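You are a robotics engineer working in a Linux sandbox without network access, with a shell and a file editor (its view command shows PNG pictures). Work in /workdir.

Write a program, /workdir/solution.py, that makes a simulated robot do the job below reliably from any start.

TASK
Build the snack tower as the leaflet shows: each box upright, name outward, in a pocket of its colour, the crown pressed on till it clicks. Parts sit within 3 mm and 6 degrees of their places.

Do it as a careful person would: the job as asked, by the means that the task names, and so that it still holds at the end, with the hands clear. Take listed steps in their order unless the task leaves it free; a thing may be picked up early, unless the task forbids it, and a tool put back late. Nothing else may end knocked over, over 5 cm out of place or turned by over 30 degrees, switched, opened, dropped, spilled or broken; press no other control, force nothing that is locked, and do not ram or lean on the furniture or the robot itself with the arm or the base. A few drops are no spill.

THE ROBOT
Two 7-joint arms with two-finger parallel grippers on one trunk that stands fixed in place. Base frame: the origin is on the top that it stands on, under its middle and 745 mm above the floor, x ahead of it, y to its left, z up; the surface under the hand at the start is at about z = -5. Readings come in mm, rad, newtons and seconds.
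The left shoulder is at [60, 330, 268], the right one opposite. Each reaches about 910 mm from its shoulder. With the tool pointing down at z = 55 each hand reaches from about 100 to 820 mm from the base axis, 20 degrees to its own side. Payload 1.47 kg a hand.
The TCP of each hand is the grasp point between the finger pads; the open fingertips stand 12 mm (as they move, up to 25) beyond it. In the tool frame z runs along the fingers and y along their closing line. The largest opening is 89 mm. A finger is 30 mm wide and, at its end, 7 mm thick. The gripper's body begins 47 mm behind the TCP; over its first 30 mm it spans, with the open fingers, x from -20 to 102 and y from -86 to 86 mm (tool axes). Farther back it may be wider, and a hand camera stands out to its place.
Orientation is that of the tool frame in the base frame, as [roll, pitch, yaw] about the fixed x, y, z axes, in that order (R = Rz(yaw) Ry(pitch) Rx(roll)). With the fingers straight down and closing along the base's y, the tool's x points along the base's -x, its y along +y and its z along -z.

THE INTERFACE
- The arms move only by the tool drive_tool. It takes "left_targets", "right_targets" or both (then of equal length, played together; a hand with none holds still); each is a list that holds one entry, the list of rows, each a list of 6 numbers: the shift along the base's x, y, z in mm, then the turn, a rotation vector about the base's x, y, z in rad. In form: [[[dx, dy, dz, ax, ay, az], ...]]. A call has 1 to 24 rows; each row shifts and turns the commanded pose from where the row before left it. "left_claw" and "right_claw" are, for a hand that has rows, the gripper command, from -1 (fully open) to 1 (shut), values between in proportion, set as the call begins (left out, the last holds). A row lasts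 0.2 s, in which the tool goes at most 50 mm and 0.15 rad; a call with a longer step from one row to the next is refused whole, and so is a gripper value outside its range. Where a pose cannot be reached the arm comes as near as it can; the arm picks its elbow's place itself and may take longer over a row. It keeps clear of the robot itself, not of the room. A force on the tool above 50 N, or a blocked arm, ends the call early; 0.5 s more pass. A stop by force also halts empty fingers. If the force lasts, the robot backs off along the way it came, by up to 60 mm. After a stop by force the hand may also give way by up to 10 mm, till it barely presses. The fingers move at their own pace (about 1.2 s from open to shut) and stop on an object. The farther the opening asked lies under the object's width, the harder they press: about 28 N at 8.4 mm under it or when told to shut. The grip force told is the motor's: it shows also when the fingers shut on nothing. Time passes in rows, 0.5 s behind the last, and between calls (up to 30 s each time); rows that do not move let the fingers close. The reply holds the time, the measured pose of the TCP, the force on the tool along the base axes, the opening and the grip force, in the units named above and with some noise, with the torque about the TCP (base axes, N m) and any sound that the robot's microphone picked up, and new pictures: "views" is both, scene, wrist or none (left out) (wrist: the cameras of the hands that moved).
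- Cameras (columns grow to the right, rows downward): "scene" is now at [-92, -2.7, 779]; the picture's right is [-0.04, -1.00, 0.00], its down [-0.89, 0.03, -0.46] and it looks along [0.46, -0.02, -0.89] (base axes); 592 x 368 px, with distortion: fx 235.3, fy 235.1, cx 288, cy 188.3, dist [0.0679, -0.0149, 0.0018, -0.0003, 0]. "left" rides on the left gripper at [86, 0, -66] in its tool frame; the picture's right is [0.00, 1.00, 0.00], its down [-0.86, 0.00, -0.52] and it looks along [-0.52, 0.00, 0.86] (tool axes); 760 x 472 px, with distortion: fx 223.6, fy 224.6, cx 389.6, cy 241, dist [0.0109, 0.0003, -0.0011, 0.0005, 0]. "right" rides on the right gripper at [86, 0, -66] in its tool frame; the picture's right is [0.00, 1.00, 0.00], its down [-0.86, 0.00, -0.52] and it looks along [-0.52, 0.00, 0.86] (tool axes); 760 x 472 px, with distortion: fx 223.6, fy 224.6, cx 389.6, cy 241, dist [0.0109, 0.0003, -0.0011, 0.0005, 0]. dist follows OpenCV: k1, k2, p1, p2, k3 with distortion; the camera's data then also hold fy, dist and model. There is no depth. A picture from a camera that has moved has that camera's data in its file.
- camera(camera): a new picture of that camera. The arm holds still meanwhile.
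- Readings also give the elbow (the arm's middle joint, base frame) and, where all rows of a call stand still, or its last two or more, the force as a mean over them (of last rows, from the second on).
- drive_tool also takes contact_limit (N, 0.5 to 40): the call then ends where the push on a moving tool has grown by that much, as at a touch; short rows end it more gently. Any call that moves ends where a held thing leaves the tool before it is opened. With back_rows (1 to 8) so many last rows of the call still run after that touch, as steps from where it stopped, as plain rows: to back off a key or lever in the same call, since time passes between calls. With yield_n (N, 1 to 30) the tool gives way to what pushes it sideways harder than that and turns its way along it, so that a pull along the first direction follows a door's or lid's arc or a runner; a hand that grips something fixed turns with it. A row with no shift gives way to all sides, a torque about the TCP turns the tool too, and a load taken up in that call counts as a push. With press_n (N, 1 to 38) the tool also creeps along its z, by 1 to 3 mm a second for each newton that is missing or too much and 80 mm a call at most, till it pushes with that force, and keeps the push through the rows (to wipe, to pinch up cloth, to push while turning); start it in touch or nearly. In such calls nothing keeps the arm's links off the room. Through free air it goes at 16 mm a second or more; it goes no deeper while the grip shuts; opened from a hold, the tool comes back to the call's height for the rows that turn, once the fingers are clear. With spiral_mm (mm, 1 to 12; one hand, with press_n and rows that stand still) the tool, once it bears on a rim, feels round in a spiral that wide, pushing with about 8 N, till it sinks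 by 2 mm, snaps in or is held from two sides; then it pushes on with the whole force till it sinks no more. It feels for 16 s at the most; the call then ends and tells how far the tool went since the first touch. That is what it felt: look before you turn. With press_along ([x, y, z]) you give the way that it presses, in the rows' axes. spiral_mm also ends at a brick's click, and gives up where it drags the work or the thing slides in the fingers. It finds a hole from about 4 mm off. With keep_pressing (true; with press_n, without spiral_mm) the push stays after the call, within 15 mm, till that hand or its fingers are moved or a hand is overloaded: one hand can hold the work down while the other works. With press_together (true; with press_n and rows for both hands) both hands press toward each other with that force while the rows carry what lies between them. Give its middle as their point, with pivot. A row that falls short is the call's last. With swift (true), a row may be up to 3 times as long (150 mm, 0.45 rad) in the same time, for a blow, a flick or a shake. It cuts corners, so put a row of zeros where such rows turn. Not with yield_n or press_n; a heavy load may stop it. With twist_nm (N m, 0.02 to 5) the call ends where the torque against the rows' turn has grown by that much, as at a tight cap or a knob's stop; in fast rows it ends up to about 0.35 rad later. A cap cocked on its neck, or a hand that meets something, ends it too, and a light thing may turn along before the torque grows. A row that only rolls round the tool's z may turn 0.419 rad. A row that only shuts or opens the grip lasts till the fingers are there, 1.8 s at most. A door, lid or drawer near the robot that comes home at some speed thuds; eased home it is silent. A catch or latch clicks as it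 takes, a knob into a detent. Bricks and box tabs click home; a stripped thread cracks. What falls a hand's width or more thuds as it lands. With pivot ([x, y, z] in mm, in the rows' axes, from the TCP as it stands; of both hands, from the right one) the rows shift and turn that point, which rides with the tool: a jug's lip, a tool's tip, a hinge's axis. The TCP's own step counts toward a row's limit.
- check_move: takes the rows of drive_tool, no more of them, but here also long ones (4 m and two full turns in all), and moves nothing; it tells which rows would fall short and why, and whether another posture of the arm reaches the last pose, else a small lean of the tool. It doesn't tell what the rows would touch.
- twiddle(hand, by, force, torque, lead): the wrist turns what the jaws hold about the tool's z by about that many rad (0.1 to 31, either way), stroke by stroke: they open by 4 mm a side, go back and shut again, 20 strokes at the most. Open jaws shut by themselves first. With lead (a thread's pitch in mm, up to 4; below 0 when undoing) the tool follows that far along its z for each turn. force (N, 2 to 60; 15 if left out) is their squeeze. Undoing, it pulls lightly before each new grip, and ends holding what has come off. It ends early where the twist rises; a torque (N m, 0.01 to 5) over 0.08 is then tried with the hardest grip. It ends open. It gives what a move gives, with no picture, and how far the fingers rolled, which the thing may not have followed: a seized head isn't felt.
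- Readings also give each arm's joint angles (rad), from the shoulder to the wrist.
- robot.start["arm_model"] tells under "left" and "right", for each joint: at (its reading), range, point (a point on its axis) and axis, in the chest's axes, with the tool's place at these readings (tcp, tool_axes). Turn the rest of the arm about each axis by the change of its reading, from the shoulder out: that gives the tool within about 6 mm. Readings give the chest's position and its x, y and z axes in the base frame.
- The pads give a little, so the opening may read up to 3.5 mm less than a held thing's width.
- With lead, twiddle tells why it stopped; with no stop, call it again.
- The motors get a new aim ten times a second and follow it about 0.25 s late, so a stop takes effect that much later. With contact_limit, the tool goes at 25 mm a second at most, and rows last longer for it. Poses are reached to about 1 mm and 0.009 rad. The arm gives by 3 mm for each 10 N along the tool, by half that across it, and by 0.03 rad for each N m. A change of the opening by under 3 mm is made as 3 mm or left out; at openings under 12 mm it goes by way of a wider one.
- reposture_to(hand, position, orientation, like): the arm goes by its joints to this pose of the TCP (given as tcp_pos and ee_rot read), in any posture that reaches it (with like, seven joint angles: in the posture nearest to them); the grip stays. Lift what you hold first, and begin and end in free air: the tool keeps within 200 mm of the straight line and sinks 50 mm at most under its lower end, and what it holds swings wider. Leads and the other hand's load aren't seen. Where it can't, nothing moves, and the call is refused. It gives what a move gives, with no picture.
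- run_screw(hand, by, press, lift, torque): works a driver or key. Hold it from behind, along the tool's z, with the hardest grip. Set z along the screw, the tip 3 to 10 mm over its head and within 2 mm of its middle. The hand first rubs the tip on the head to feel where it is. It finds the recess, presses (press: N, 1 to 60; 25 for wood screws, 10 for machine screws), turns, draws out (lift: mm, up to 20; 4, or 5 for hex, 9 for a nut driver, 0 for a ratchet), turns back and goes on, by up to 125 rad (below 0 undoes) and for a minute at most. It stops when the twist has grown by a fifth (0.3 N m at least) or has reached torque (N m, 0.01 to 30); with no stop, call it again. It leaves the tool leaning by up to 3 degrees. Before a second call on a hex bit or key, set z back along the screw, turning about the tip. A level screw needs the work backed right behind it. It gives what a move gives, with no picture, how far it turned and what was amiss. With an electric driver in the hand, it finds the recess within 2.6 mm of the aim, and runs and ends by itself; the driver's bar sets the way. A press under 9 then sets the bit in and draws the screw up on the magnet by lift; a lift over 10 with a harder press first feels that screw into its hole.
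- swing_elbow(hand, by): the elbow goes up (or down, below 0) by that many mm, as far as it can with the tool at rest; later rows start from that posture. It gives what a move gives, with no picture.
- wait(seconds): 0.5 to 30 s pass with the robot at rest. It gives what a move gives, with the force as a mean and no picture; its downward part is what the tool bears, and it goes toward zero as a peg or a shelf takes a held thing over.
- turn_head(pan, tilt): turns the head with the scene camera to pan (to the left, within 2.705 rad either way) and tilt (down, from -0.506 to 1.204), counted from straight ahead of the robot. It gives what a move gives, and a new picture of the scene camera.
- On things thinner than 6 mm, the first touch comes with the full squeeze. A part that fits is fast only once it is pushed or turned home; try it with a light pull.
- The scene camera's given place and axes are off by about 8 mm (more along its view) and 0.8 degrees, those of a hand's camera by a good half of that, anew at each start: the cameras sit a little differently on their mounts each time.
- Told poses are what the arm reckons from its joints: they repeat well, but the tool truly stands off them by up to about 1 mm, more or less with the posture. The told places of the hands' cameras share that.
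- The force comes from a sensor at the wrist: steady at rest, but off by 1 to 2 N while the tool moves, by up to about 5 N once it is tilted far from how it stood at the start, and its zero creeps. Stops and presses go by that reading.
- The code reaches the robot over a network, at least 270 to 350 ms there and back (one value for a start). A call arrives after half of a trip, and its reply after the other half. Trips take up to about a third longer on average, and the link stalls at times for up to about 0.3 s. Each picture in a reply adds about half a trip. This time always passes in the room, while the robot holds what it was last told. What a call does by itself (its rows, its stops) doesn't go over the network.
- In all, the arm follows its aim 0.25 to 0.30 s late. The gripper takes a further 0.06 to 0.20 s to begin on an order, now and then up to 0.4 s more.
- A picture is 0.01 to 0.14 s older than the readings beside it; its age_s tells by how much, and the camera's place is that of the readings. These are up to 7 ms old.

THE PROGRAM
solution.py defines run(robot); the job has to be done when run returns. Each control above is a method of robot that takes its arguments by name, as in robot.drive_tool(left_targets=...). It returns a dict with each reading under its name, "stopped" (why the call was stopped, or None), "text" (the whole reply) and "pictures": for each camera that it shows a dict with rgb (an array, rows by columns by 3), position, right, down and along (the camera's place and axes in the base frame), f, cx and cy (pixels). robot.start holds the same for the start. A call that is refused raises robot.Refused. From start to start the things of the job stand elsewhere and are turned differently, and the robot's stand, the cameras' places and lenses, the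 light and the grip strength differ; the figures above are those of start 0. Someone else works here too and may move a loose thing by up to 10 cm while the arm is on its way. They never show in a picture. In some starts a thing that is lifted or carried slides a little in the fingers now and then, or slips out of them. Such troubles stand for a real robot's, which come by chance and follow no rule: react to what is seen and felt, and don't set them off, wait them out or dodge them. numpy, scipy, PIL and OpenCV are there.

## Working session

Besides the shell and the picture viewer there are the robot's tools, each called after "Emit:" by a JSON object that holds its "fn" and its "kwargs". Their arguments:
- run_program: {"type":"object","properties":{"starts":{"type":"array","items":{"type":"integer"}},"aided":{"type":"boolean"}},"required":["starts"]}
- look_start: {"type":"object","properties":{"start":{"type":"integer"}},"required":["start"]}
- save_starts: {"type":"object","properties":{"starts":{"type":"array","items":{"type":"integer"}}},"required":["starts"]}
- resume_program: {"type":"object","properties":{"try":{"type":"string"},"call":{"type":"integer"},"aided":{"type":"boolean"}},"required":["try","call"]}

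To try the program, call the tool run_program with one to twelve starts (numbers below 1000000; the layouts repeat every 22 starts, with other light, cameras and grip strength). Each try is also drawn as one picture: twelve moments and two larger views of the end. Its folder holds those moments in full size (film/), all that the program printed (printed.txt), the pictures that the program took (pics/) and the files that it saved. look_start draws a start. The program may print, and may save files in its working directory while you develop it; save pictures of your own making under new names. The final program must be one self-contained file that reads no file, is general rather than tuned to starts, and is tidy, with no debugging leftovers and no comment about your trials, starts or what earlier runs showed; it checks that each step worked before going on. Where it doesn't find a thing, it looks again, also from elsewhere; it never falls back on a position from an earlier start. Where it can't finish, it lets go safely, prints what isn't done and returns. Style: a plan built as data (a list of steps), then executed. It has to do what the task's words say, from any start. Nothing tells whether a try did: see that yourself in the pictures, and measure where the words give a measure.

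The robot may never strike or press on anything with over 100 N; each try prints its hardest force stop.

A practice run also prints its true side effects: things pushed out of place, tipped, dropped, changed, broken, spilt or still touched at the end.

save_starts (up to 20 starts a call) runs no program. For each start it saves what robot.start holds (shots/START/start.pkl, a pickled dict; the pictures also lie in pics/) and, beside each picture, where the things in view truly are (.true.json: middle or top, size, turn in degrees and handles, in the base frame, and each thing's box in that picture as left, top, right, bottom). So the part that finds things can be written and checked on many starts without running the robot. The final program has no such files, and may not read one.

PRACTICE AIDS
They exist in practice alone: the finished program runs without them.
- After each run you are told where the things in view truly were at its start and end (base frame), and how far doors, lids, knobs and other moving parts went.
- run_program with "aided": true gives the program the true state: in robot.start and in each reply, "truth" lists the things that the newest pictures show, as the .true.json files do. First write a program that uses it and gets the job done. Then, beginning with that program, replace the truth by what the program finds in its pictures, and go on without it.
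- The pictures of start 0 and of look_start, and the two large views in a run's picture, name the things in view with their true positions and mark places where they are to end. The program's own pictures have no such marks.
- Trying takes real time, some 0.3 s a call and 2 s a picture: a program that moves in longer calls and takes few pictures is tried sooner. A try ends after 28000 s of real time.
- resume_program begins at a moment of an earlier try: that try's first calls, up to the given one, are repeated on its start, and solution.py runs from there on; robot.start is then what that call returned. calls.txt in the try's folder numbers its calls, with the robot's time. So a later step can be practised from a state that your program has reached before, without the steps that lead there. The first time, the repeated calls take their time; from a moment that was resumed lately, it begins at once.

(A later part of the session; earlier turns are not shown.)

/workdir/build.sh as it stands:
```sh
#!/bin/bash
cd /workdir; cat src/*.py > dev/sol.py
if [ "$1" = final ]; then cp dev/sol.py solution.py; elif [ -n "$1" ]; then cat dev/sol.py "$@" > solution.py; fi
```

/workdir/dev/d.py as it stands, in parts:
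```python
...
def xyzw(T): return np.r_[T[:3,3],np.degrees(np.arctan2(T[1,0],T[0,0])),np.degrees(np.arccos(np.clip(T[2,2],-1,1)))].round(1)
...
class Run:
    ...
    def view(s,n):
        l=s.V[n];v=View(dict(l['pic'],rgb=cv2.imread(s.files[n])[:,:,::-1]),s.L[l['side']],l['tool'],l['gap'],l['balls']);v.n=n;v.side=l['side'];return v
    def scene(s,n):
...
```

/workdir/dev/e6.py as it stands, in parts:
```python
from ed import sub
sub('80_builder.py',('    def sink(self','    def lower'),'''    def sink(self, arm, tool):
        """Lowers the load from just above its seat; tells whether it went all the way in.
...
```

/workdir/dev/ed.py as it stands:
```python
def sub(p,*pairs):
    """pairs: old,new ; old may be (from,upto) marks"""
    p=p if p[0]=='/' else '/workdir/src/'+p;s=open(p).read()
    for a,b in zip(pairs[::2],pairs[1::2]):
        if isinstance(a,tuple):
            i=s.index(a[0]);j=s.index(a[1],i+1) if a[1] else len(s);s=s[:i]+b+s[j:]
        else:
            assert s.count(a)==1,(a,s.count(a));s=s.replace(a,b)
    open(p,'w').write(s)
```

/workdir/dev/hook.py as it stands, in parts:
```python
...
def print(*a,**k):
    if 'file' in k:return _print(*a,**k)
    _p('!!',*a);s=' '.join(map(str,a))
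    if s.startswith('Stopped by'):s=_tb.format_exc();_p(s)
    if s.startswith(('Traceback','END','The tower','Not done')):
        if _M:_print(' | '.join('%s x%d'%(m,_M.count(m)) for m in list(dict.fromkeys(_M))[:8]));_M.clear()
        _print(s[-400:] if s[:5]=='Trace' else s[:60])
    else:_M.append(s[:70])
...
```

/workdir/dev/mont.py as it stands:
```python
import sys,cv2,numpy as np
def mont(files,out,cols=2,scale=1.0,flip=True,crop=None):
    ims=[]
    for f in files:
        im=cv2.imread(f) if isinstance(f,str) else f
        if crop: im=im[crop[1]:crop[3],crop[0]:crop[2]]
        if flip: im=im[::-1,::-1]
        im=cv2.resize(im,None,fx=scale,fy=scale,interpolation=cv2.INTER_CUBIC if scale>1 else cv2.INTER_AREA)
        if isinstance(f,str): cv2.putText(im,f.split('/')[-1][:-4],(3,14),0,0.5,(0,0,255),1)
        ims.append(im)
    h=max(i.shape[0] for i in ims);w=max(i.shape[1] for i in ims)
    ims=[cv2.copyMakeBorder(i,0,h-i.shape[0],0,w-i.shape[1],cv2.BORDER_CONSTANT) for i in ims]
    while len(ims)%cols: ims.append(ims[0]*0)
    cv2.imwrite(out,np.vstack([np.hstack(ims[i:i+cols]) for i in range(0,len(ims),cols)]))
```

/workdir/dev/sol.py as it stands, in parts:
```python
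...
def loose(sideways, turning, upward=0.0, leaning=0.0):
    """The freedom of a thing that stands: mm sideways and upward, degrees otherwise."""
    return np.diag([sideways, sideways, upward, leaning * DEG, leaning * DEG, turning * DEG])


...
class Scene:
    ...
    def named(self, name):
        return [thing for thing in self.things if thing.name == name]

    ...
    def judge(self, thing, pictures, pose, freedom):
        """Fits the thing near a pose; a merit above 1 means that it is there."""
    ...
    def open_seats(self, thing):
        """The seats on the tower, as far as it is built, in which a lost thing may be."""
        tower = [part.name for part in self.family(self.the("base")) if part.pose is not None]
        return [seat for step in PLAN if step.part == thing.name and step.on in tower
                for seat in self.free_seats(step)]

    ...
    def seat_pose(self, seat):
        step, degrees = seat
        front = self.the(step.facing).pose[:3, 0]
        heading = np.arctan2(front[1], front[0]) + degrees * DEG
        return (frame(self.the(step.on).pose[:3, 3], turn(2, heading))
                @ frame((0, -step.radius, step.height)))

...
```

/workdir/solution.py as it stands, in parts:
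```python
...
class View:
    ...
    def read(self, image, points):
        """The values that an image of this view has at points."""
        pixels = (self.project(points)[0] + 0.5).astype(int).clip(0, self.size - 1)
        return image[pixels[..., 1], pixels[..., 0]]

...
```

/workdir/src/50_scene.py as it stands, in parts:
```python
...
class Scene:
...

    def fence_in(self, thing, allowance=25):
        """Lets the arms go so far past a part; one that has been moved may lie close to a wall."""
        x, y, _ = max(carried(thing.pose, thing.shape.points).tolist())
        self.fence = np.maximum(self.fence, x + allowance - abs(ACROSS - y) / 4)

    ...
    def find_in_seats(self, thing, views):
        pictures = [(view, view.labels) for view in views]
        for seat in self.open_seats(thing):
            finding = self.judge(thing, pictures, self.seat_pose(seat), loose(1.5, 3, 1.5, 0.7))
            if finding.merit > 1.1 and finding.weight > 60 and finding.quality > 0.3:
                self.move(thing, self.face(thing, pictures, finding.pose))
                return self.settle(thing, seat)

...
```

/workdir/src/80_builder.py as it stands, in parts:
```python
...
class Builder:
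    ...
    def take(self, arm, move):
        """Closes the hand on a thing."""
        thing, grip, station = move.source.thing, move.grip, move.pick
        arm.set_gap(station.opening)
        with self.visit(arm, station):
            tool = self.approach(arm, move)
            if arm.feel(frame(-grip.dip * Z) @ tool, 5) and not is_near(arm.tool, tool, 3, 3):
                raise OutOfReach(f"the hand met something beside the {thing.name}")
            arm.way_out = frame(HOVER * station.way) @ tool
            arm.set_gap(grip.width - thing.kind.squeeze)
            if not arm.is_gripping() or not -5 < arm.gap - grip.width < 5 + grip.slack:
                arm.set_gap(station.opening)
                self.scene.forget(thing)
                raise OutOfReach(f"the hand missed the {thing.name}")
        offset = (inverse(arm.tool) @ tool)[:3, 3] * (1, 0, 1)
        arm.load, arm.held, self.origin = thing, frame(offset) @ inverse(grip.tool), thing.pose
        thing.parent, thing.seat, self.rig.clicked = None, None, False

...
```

```bash
cd /workdir && export OMP_NUM_THREADS=1 && sed -i 's/def fence_in(self, thing, allowance=25)/def fence_in(self, thing, allowance=35)/' src/50_scene.py && ./build.sh && cd dev && (python3 mc2.py 3 $(seq 0 10) > /tmp/m1.txt 2>&1 & python3 mc2.py 2 $(seq 11 21) > /tmp/m2.txt 2>&1; wait); cat /tmp/m1.txt /tmp/m2.txt | tr ';' '\n' | grep -v ':S ' | grep ':'; cd ..; for s in 114 120 123; do echo == $s; grep -n -B3 -A2 '^!!' runs/037_start$s/trace.txt | cut -c1-250 | head -40; done
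```

```text
3 9 green (-46):rS c4 l15
7 32 green (-41):rS c16 l30
13 33 purple(26):rS c24 l30
16 32 purple(28):rS c4 l15
18 84 green (-44):rS c2 l15
 purple(-37):rS c7 l15
== 114
194-   held gap 41.1 F 15.7 [0.1 0.  0.5 0.  0.  0. ]
195-   call 329 reposture_to stopped (right hand): the held thing left the tool; the commanded pose is now the measured one thud
196-   POSTURE 329 [-0.07, -0.69, 0.0, 2.51, 0.0, 1.32, -0.04] [0.73, -0.24, -0.04, 2.39, -0.01, 0.98, -1.05]
197:!! fit purple box: the purple box slipped out of the hand
198-MOVE call 336 t729 purple box right 0 c2 w42 g1 lean 0/0 [ 445.2 -136.1   -2.8] [ 301.9 -386.6   95.8]
199-   track purple box [92] OK m1.95 q1.24 s1.20 w1144 n115 [ 0.2  0.1 -1.   0.  -0.  -0. ]
--
242-   track tier [107] OK m1.62 q1.02 s1.00 w2227 n335 [ 0.   0.4 -0.1  0.   0.  -0.1] off [ 0.1 -0.3 -0.9  0.   0.   0.2]
243-   track purple box [107] OK m1.84 q1.18 s1.14 w1030 n92 [ 0.4  0.  -1.1 -0.  -0.   0.6]
244-MOVE call 401 t864 purple box right RELAY c12 w42 g2 lean 45/45 [  33.9 -236.    -2.8] [ 368.  -514.    -2.8]
245:!! fit purple box: right hand would fall short: row 3, 4 (row 3: the arm would meet the robot's body; short by 16.0 mm and 0.0 rad; no clear posture reaches the last pose from here; it does with the tool turned by [0.052, 0.227, -0.14] rad about 
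246-MOVE call 405 t902 purple box right RELAY c13 w42 g2 lean 30/30 [  33.9 -236.    -2.8] [ 368.  -514.    -2.8]
247:!! fit purple box: right hand would fall short: row 3, 4 (row 3: the arm would meet the robot's body; short by 20.0 mm and 0.0 rad; no clear posture reaches the last pose from here; it does with the tool turned by [-0.14, 0.175, -0.14] rad about 
248-MOVE call 408 t935 purple box left RELAY c12 w18 g5 lean 30/30 [  33.9 -236.    -2.8] [ 404.  -202.    -2.8]
249-   track purple box [108] OK m1.98 q1.40 s1.20 w1192 n90 [ 0.3 -0.4 -0.2  0.2  0.   0.4]
--
279-STEP call 463 t1082 fit small hoop
280-MOVE call 463 t1082 small hoop right 0 c8 w4 g0 lean 0/0 [ 528.  -670.9   -3.7] [ 303.2 -349.8  148.4]
281-   track small hoop [121] OK m1.61 q0.94 s1.04 w2390 n191 [ -0.5   0.9  -0.6  -0.   -0.  -11. ]
282:!! fit small hoop: the small hoop stands otherwise than it did
283-MOVE call 468 t1091 small hoop right 0 c8 w4 g0 lean 0/0 [ 528.  -669.8   -3.1] [ 303.2 -349.8  148.4]
284-   track small hoop [122] OK m1.66 q1.09 s1.01 w2336 n191 [ 0.1 -0.2 -0.1 -0.   0.  -1. ]
--
351-   track tier [152, 153, 154] OK m1.45 q0.90 s0.91 w11818 n1798 [ 0.8 -0.2  0.2  0.   0.2  0.2] off [ 0.4  0.2 -0.9  0.4 -0.1 -0.2]
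352-   track crown [152, 153, 154] OK m1.65 q1.08 s1.00 w3581 n346 [-0.2 -0.   0.4  0.2 -0.2 -0.1] off [-0.2 -0.2  0.6  0.2 -0.1 -0.1]
353-   track topper [152, 153, 154] OK m1.58 q0.85 s1.07 w1335 n199 [ 0.4  0.2  1.5  1.1 -2.1 -0.1] off [ 0.2 -0.4 -1.5  2.   1.3  0.1]
354:!! The tower is built.
355:!! END real 1597 cpu 237 sim 1319 calls 590 pics 155
== 120
153-   track large hoop [71] OK m1.75 q1.09 s1.10 w2602 n233 [ 0.5 -0.3  0.5 -0.7  0.   0.7]
154-   track large hoop [72] OK m1.82 q1.18 s1.12 w4446 n223 [ 0.3  0.2 -0.4  0.   0.   0. ]
155-   feel (5,) False [-0.2  0.9  0.3  0.   0.1  0. ] [-0.3  0.5 -1.4]
156:!! fit large hoop: the hand missed the large hoop
157-MOVE call 285 t634 large hoop right 0 c21 w52 g9 lean 45/45 [ 105.4 -498.1   -5.8] [ 275.1 -296.8   24.4]
158-   track large hoop [76] OK m1.86 q1.19 s1.14 w4146 n175 [-0.3 -0.2  0.6  0.7 -0.   0.7]
--
237-MOVE call 403 t881 purple box left 90 c19 w42 g2 lean 15/15 [  56.4 -167.8   -5.6] [ 310.8 -306.8   92.1]
238-   REFUSED 405  was refused: it found no way there; nothing moved left [  56. -173.  169.] [1.47, 0.02, 0.1, 2.28, 0.07, 0.58, -0.21] from [1.22, 0.37, 0.08, 1.9, -0.46, 1.36, 0.21]
239-   REFUSED 406  was refused: it found no way there; nothing moved left [  56. -173.  169.] [1.47, 0.02, 0.1, 2.28, 0.07, 0.58, -0.21] from [1.32, 0.2, 0.11, 2.09, -0.21, 0.97, 0.01]
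240:!! fit purple box: left hand would fall short: row 4, 5 (row 4: the arm would meet the other arm; short by 16.0 mm and 0.07 rad; no clear posture reaches the last pose from here; it does with the tool turned by [-0.035, -0.244, 0.07] rad about th
241-MOVE call 407 t890 purple box right 90 c21 w42 g2 lean 15/15 [  56.4 -167.8   -5.6] [ 310.8 -306.8   92.1]
242-   track purple box [106] OK m2.06 q1.34 s1.28 w1225 n115 [ 0.3 -0.  -0.  -0.  -0.  -0. ]
--
348-   track tier [149, 150, 151] OK m1.50 q0.94 s0.94 w12663 n1812 [-0.3  0.   0.4  0.1 -0.  -0.4] off [ 0.2  0.5 -0.9  0.3 -0.  -0.4]
349-   track crown [149, 150, 151] OK m1.68 q1.13 s1.00 w4086 n384 [ 0.1 -0.1 -0.4  0.1  0.1  0.6] off [-0.1  0.   0.9  0.2  0.  -0.2]
350-   track topper [149, 150, 151] OK m1.77 q1.03 s1.15 w1560 n234 [0.2 0.3 1.1 2.7 0.3 1.1] off [ 0.4 -0.1 -1.1  2.4  1.3 -1.1]
351:!! The tower is built.
352:!! END real 1462 cpu 114 sim 1239 calls 583 pics 152
== 123
7-   feel (5,) False [ 0.4 -0.2 -0.2 -0.2  0.2  0.4] [-0.3  0.2  0.4]
8-   held gap 56.1 F 27.3 [ 0.1  0.  -0.2  0.   0.   0. ]
9-   call 65 reposture_to stopped (right hand): the held thing left the tool; the commanded pose is now the measured one thud
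10:!! fit drum: the drum slipped out of the hand
11-   track base [26] OK m0.97 q0.05 s0.94 w10804 n328 [ 0.4 -0.6 -0.4 -0.   0.  -0.1]
12-MOVE call 72 t202 drum left 0 c0 w56 g0 lean 0/0 [374.2 -27.1  21.7] [341.8 -82.1   6.2]
--
32-   feel (5,) False [-0.3 -0.  -0.   0.1  0.2  0. ] [-0.2  0.1  0.6]
33-   held gap 17.1 F 11.2 [0.3 0.  0.4 0.  0.  0. ]
34-   call 106 drive_tool stopped in row 5 (right hand): the held thing left the tool; the commanded pose is now the measured one None
35:!! fit yellow box: the yellow box slipped out of the hand
36-MOVE call 116 t307 yellow box left 0 c1 w18 g0 lean 0/0 [209.9 -28.2  -7.2] [275.1 -80.6   6.1]
37-   track yellow box [36] OK m1.99 q1.21 s1.26 w958 n84 [ 0.5 -0.7 -0.7  0.  -0.  -0.7]
--
133-   held gap 17.1 F 11.3 [-0.9  0.   0.6  0.   0.   0. ]
134-   call 267 reposture_to stopped (right hand): the held thing left the tool; the commanded pose is now the measured one thud
135-   POSTURE 267 [0.72, -0.05, 0.0, 2.19, 0.0, 1.0, 1.54] [1.09, 0.08, 0.01, 2.06, -0.0, 0.99, 0.18]
136:!! fit green box: the green box slipped out of the hand
137-MOVE call 277 t637 green box left 315 c11 w18 g0 lean 15/15 [525.5 108.1  -7.2] [296.8 -33.4   5.9]
138-   track green box [73] OK m1.97 q1.28 s1.20 w912 n54 [ 2.4 -0.1 -0.7  0.1 -0.  -0.4]
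--
160-   track green box [78, 79, 80] OK m1.60 q0.92 s1.05 w3498 n281 [-0.3 -0.5  0.1  0.   0.3 -0.2] off [-0.4  0.3 -0.1  0.1 -0.3  0.2]
161-   track green box [78, 79, 80] LOST m-0.03 q-0.54 s0.29 w2756 n244 [-1.4  1.7 -0.8  0.6  0.4  1.3] off [0. 0. 0. 0. 0. 0.]
162-   track green box [78, 79, 80] OK m1.67 q0.92 s1.12 w2864 n254 [ 0.9 -0.5  0.3 -0.   0.4 -0.4] off [-0.8  0.7 -0.3  0.4  0.1  0.4]
163:!! inspect base: a green box is out of its seat
164-   track tier [88] OK m1.33 q0.31 s1.14 w529 n126 [ 0.6 -0.6  0.7  0.   0.   0.1]
165-MOVE call 334 t771 green box left RELAY c16 w18 g0 lean 30/60 [267.5 149.1  13.8] [176.   26.   -6.9]
--
210-MOVE call 409 t959 large hoop right 0 c1 w52 g0 lean 0/0 [175.6  98.7  -8.5] [341.6 -82.5  21.5]
211-   track large hoop [110] OK m1.31 q0.86 s0.79 w3495 n169 [ 1.7 -1.   0.2 -0.   0.  -3. ]
212-   track large hoop [111] OK m1.73 q1.25 s0.98 w4459 n107 [-0.5  0.  -0.4 -0.   0.  -1. ]
213:!! fit large hoop: the large hoop stands otherwise than it did
214-MOVE call 419 t980 large hoop right 0 c1 w52 g0 lean 0/0 [174.   98.8  -8.3] [341.6 -82.5  21.5]
215-   track large hoop [112] OK m1.27 q0.78 s0.80 w3232 n170 [ 0.7 -0.2  0.1  0.   0.   0. ]
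--
390-   track tier [182, 183, 184] OK m1.41 q0.87 s0.89 w12562 n1810 [-1.4  0.2 -0.   0.  -0.3 -0.3] off [ 0.8  0.8 -0.8  0.   0.4  0.1]
391-   track crown [182, 183, 184] OK m1.60 q1.13 s0.92 w4013 n377 [-0.   0.1  0.4 -0.2 -0.4  0.2] off [-0.4  0.1  0.6 -0.6  0.4 -0.1]
392-   track topper [182, 183, 184] OK m1.67 q1.02 s1.05 w1512 n237 [-0.2  0.3  0.9  2.3  1.6 -0.5] off [ 0.  -0.4 -0.9  2.8  0.5  0.5]
393:!! The tower is built.
394:!! END real 1712 cpu 163 sim 1565 calls 714 pics 185
```

```bash
cd /workdir && sed -n '128,166p' runs/037_start123/trace.txt | grep -v "feel\|track base" | cut -c1-170; echo; sed -n '150,172p' runs/037_start120/trace.txt | cut -c1-170; cd dev; export OMP_NUM_THREADS=1; python3 - <<'E'
from d import *
R=Run('037_start120')
ims=[cv2.resize(R.view(n).rgb[::-1,::-1,::-1],None,fx=.66,fy=.66,interpolation=cv2.INTER_AREA) for n in (72,73,77)]
R=Run('037_start123')
im2=[cv2.resize(R.view(n).rgb[::-1,::-1,::-1],None,fx=.66,fy=.66,interpolation=cv2.INTER_AREA) for n in (70,71,72)]
for t in R.scene(73).named('green box'):print(xyzw(t.pose),t.seat and t.seat.turned)
print([(x['centre'],x['tilt']) for x in R.V[72]['truth'] if 'cracker' in x['name']])
cv2.imwrite('/tmp/a.png',np.vstack([np.hstack(ims),np.hstack(im2)]))
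E
```

```text
MOVE call 254 t586 green box right 225 c1 w18 g0 lean 0/0 [194.9 151.6  -7.2] [392.9 -36.6   5.9]
   POSTURE 256 [-0.87, -0.04, 0.7, 1.36, 0.25, 1.93, -0.86] [-0.49, -0.03, 0.35, 1.36, 0.23, 1.93, -0.85]
   track green box [68] OK m2.08 q1.30 s1.30 w1010 n90 [-0.7 -1.1 -0.2  0.   0.  -0.9]
   track green box [69] OK m2.00 q1.36 s1.22 w1185 n88 [ 0.4  0.2 -0.5 -0.  -0.  -0.1]
   held gap 17.1 F 11.3 [-0.9  0.   0.6  0.   0.   0. ]
   call 267 reposture_to stopped (right hand): the held thing left the tool; the commanded pose is now the measured one thud
   POSTURE 267 [0.72, -0.05, 0.0, 2.19, 0.0, 1.0, 1.54] [1.09, 0.08, 0.01, 2.06, -0.0, 0.99, 0.18]
!! fit green box: the green box slipped out of the hand
MOVE call 277 t637 green box left 315 c11 w18 g0 lean 15/15 [525.5 108.1  -7.2] [296.8 -33.4   5.9]
   track green box [73] OK m1.97 q1.28 s1.20 w912 n54 [ 2.4 -0.1 -0.7  0.1 -0.  -0.4]
   track green box [74] OK m2.03 q1.29 s1.26 w1037 n74 [-0.9 -0.2  0.4  0.1 -0.  -0.4]
   held gap 17.1 F 11.7 [0.2 0.  0.1 0.  0.  0. ]
   POSTURE 288 [1.26, -0.02, -0.14, 2.17, -0.29, 1.1, 2.02] [0.98, -0.03, 0.14, 2.17, -0.28, 1.09, 2.01]
   track green box [75] OK m1.90 q1.25 s1.15 w900 n24 [-0.2  0.   1.  -0.   0.5  0. ]
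   track green box [76] OK m1.78 q0.91 s1.24 w884 n23 [ 0.1 -0.   0.8 -0.   0.4  0. ]
   track green box [77] OK m1.77 q0.99 s1.17 w894 n46 [ 0.1  0.1  0.6 -0.2  0.   0.7]
STEP call 297 t676 inspect base
   track drum [78, 79, 80] OK m1.73 q1.04 s1.11 w9378 n511 [ 0.2 -0.2 -0.2  0.   0.1  1.3] off [-0.   0.3  0.2  0.1 -0.1 -1.3]
   track yellow box [78, 79, 80] OK m1.76 q1.12 s1.09 w3375 n258 [-0.1  0.8 -0.2 -0.2  0.2 -0.1] off [-0.7  0.5  0.2 -0.1  0.2  0.1]
   track yellow box [78, 79, 80] OK m1.77 q1.08 s1.13 w3731 n275 [ 0.6 -0.9  0.   0.1  0.3 -0. ] off [-1.  -0.5 -0.   0.1  0.3  0. ]
   track yellow box [78, 79, 80] OK m1.89 q1.21 s1.16 w2429 n192 [ 0.8  1.  -0.2 -0.3  0.5 -1. ] off [ 0.2 -1.3  0.2 -0.5 -0.3  1. ]
   track yellow box [78, 79, 80] OK m1.69 q1.11 s1.02 w3154 n256 [ 0.5  0.2 -0.   0.1  0.5  0.3] off [ 0.4  0.4  0.   0.5 -0.2 -0.3]
   track green box [78, 79, 80] OK m1.62 q0.92 s1.07 w3557 n274 [ 0.8 -0.4  0.2  0.2  0.4  0.5] off [ 0.6 -0.6 -0.2 -0.3 -0.3 -0.5]
   track green box [78, 79, 80] OK m1.60 q0.92 s1.05 w3498 n281 [-0.3 -0.5  0.1  0.   0.3 -0.2] off [-0.4  0.3 -0.1  0.1 -0.3  0.2]
   track green box [78, 79, 80] LOST m-0.03 q-0.54 s0.29 w2756 n244 [-1.4  1.7 -0.8  0.6  0.4  1.3] off [0. 0. 0. 0. 0. 0.]
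   track green box [78, 79, 80] OK m1.67 q0.92 s1.12 w2864 n254 [ 0.9 -0.5  0.3 -0.   0.4 -0.4] off [-0.8  0.7 -0.3  0.4  0.1  0.4]
!! inspect base: a green box is out of its seat
   track tier [88] OK m1.33 q0.31 s1.14 w529 n126 [ 0.6 -0.6  0.7  0.   0.   0.1]
MOVE call 334 t771 green box left RELAY c16 w18 g0 lean 30/60 [267.5 149.1  13.8] [176.   26.   -6.9]
   track green box [92] OK m1.95 q1.41 s1.17 w1337 n57 [-0.5  0.1 -0.3  0.6 -1.3  0.9]

   track green box [68, 69, 70] OK m1.72 q0.96 s1.14 w2870 n261 [-0.3 -0.5  0.3  0.1 -0.1  0.2] off [-0.3  0.5 -0.3  0.1  0.1 -0.2]
STEP call 267 t594 fit large hoop
MOVE call 267 t594 large hoop right 0 c16 w52 g3 lean 45/45 [ 104.4 -498.9   -6. ] [ 275.1 -296.8   24.4]
   track large hoop [71] OK m1.75 q1.09 s1.10 w2602 n233 [ 0.5 -0.3  0.5 -0.7  0.   0.7]
   track large hoop [72] OK m1.82 q1.18 s1.12 w4446 n223 [ 0.3  0.2 -0.4  0.   0.   0. ]
   feel (5,) False [-0.2  0.9  0.3  0.   0.1  0. ] [-0.3  0.5 -1.4]
!! fit large hoop: the hand missed the large hoop
MOVE call 285 t634 large hoop right 0 c21 w52 g9 lean 45/45 [ 105.4 -498.1   -5.8] [ 275.1 -296.8   24.4]
   track large hoop [76] OK m1.86 q1.19 s1.14 w4146 n175 [-0.3 -0.2  0.6  0.7 -0.   0.7]
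   track large hoop [77] OK m1.91 q1.29 s1.14 w5074 n141 [ 0.2  0.2 -0.7 -0.7 -0.  -0.7]
   feel (5,) False [-0.2 -0.1 -0.5  0.2 -0.1 -0.2] [-0.3  0.6 -1.4]
   held gap 47.2 F 10.6 [-0.3  0.  -0.3  0.   0.   0. ]
   track large hoop [78] OK m1.83 q1.21 s1.11 w2602 n49 [ 0.4 -0.   0.3  0.1 -0.3 -0.2]
   track base [78] OK m1.58 q0.99 s0.99 w13399 n811 [ 0.  -0.1  0.1  0.  -0.   0. ]
   feel (5,) False [-0.1 -0.6  0.4 -0.  -0.4  0.4] [ 0.7 -1.7 -0.7]
   track large hoop [79] OK m1.81 q1.26 s1.06 w2792 n49 [-0.4 -0.1 -0.3  0.1 -0.   0. ]
   track base [79] OK m1.53 q0.93 s0.97 w10261 n415 [-0.4 -0.   0.2  0.1  0.   0.1]
   feel (1.2, 3) False [-0.5 -0.4  0.4  0.2 -0.1  0. ] [ 0.6 -1.5 -0.4]
   feel (2, 3) False [-0.2 -0.6  0.7 -0.1  0.3  0. ] [ 0.8 -1.6 -0.5]
   track large hoop [80] OK m1.79 q1.19 s1.07 w2462 n49 [ 0.4 -0.3 -0.4  0.1  0.   0.1]
   feel (2, 4) True [-0.1  0.   3.2  0.1 -0.1 -0.1] [ 0.5 -1.7  0.3]
   track base [81] OK m1.59 q1.00 s1.00 w11793 n721 [ 0.   0.   0.1 -0.1  0.  -0.1]
STEP call 308 t686 centre large hoop
[ 389.6 -132.7    6.9   43.     0. ] 135
[ 293.6 -128.6    6.3  -47.5    0. ] 45
[392.9 -36.6   5.9 133.1   0. ] 225
[ 525.5  108.1   -8.1 -177.1    0. ] None
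[([293.0, -128.0, 43.0], 0), ([526.0, 108.0, 29.0], 0), ([389.0, -132.0, 43.0], 0), ([279.0, 185.0, 13.0], 90)]
```

View /tmp/a.png

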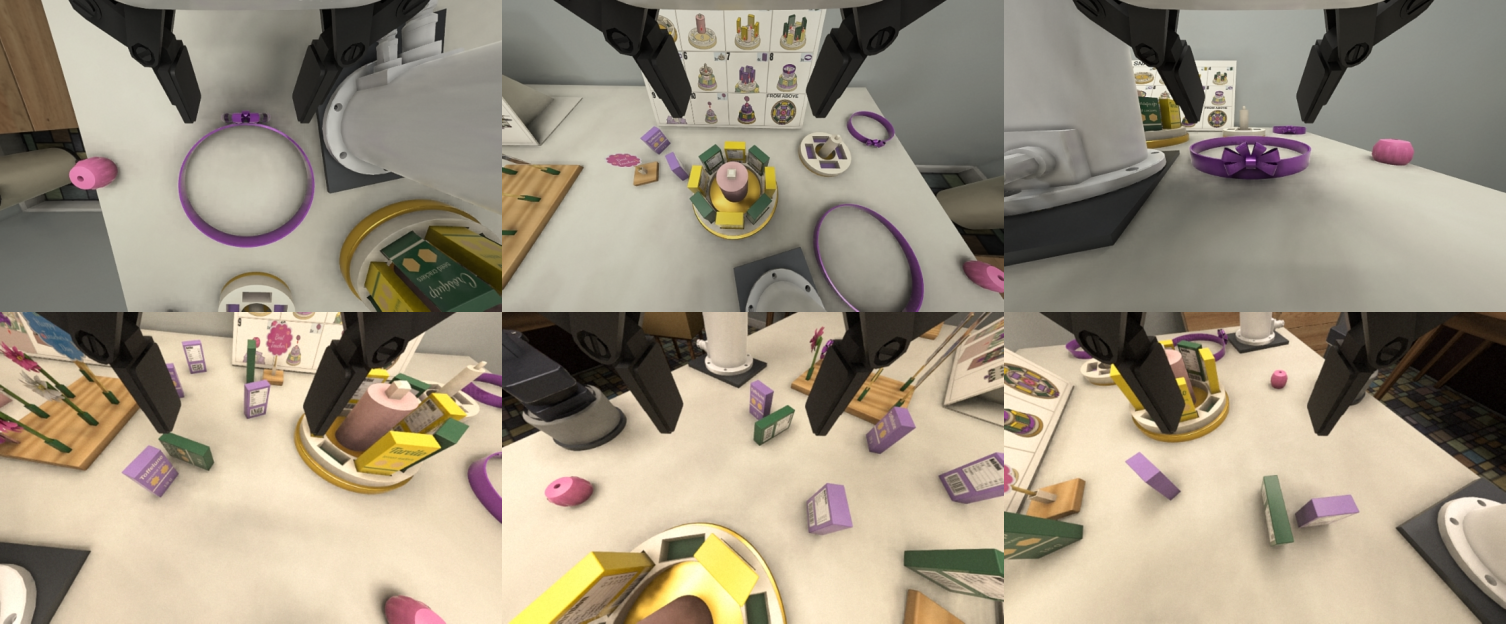

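```bash
cd /workdir/dev; export OMP_NUM_THREADS=1; cat > t85.py <<'E'
# find_in_seats: findings for empty and filled seats in all searches
from d import *
T=[];F=[]
for d in sorted(glob.glob('/workdir/runs/03[4567]_*')):
    if not glob.glob(d+'/log.pkl'):continue
    R=Run(d.split('/')[-1]);n=23
    while n<len(R.V)-2:
        if all(R.V[k]['by']==R.V[n]['by']=='view_from' for k in (n+1,n+2)):
            sc=R.scene(n)
            if any(t.pose is None for t in sc.things):
                vs=[R.view(k) for k in range(n,n+3)];pics=[(v,v.labels) for v in vs]
                for t in sc.things:
                    if t.pose is None:
                        for seat in sc.open_seats(t):
                            f=sc.judge(t,pics,sc.seat_pose(seat),loose(1.5,3,1.5,.7))
                            if f.merit>0.95 and f.weight>60 and f.quality>.2:print(d[-12:],n,t.name,seat.turned,'m%.2f q%.2f s%.2f w%d n%d'%(f.merit,f.quality,f.support,f.weight,f.count))
            n+=3
        else:n+=1
E
python3 t85.py
```

```text
035_start100 219 topper 0 m1.04 q0.38 s0.81 w118 n26
/035_start91 49 yellow box 90 m1.27 q0.68 s0.87 w549 n51
037_start123 70 green box 225 m1.16 q0.76 s0.70 w183 n6
```

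```bash
cd /workdir/dev; export OMP_NUM_THREADS=1; python3 - <<'E'
from ed import sub
sub('50_scene.py','''            if finding.merit > 1.1 and finding.weight > 60 and finding.quality > 0.3:
''','''            is_in_view = finding.weight > 60 and finding.count > 14
            if is_in_view and finding.merit > 1.1 and finding.quality > 0.3:
''')
sub('80_builder.py','not -5 < arm.gap - grip.width','not -6 < arm.gap - grip.width')
E
cd ..; ./build.sh; cat dev/fin.py; cd dev; python3 fin.py 037
```

```text
# close-ups of the finished towers: fin.py RUN
from d import *
ims=[]
for d in sorted(glob.glob(f'/workdir/runs/{sys.argv[1]}_start*'),key=lambda d:int(d.split('start')[-1])):
    R=Run(d.split('/')[-1]);sc=R.scene(None);b=sc.the('base').pose
    N=[n for n in range(len(R.V)) if R.V[n]['by']=='view_from'][-3:];c=b[:3,3]+135*Z
    V=sorted([R.view(n) for n in N],key=lambda v:(v.eye[:3,3]-c)@b[:3,1])
    for v in V[:int(sys.argv[2]) if sys.argv[2:] else 1]:
        w=unit(v.eye[:3,3]-c);ex=unit(np.cross(Z,w));ey=np.cross(w,ex)
        im=ortho(v,c-95*ey,ex,ey,140,215,1.9,0);cv2.putText(im,d.split('start')[-1],(3,14),0,.5,(0,0,255),1);ims.append(im)
mont(ims,'/tmp/a.png',cols=6 if len(ims)>8 else 4,flip=False)
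```

View /tmp/a.png

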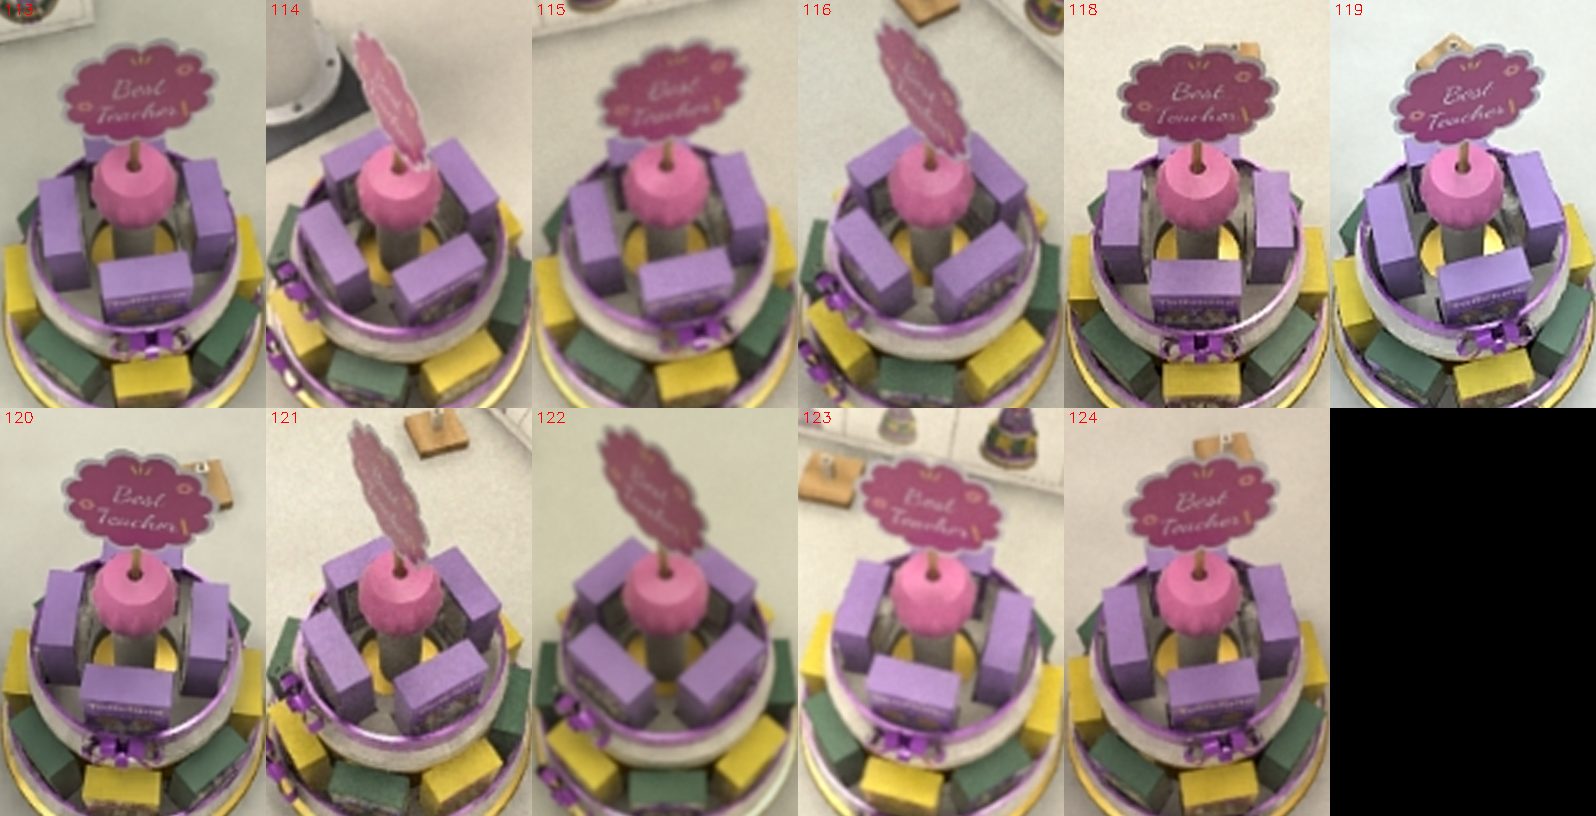

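```bash
cd /workdir && ./build.sh final && python3 -c "import ast;ast.parse(open('solution.py').read())" && awk 'length>100' solution.py | wc -l && wc -l solution.py && grep -n -i -E "open\(|pickle|truth|trial|debug|TODO|imwrite|sleep|start [0-9]|run [0-9]" solution.py; grep -n "print(" solution.py; cp solution.py dev/final_v1.py
```

```text
0
2474 solution.py
1392:        trials = [(colour_guesses(pictures, thing.shape, rest, spots, count),
1397:            trials.append((guesses, loose(2, 4, 2, 4), 1.35))
1399:        for guesses, freedom, needed in trials:
2447:                print(f"{step.action} {step.part}: {setback}")
2471:        print(f"Stopped by an error: {error!r}")
2474:    print("Not done: " + ", ".join(undone) if undone else "The tower is built.")
```

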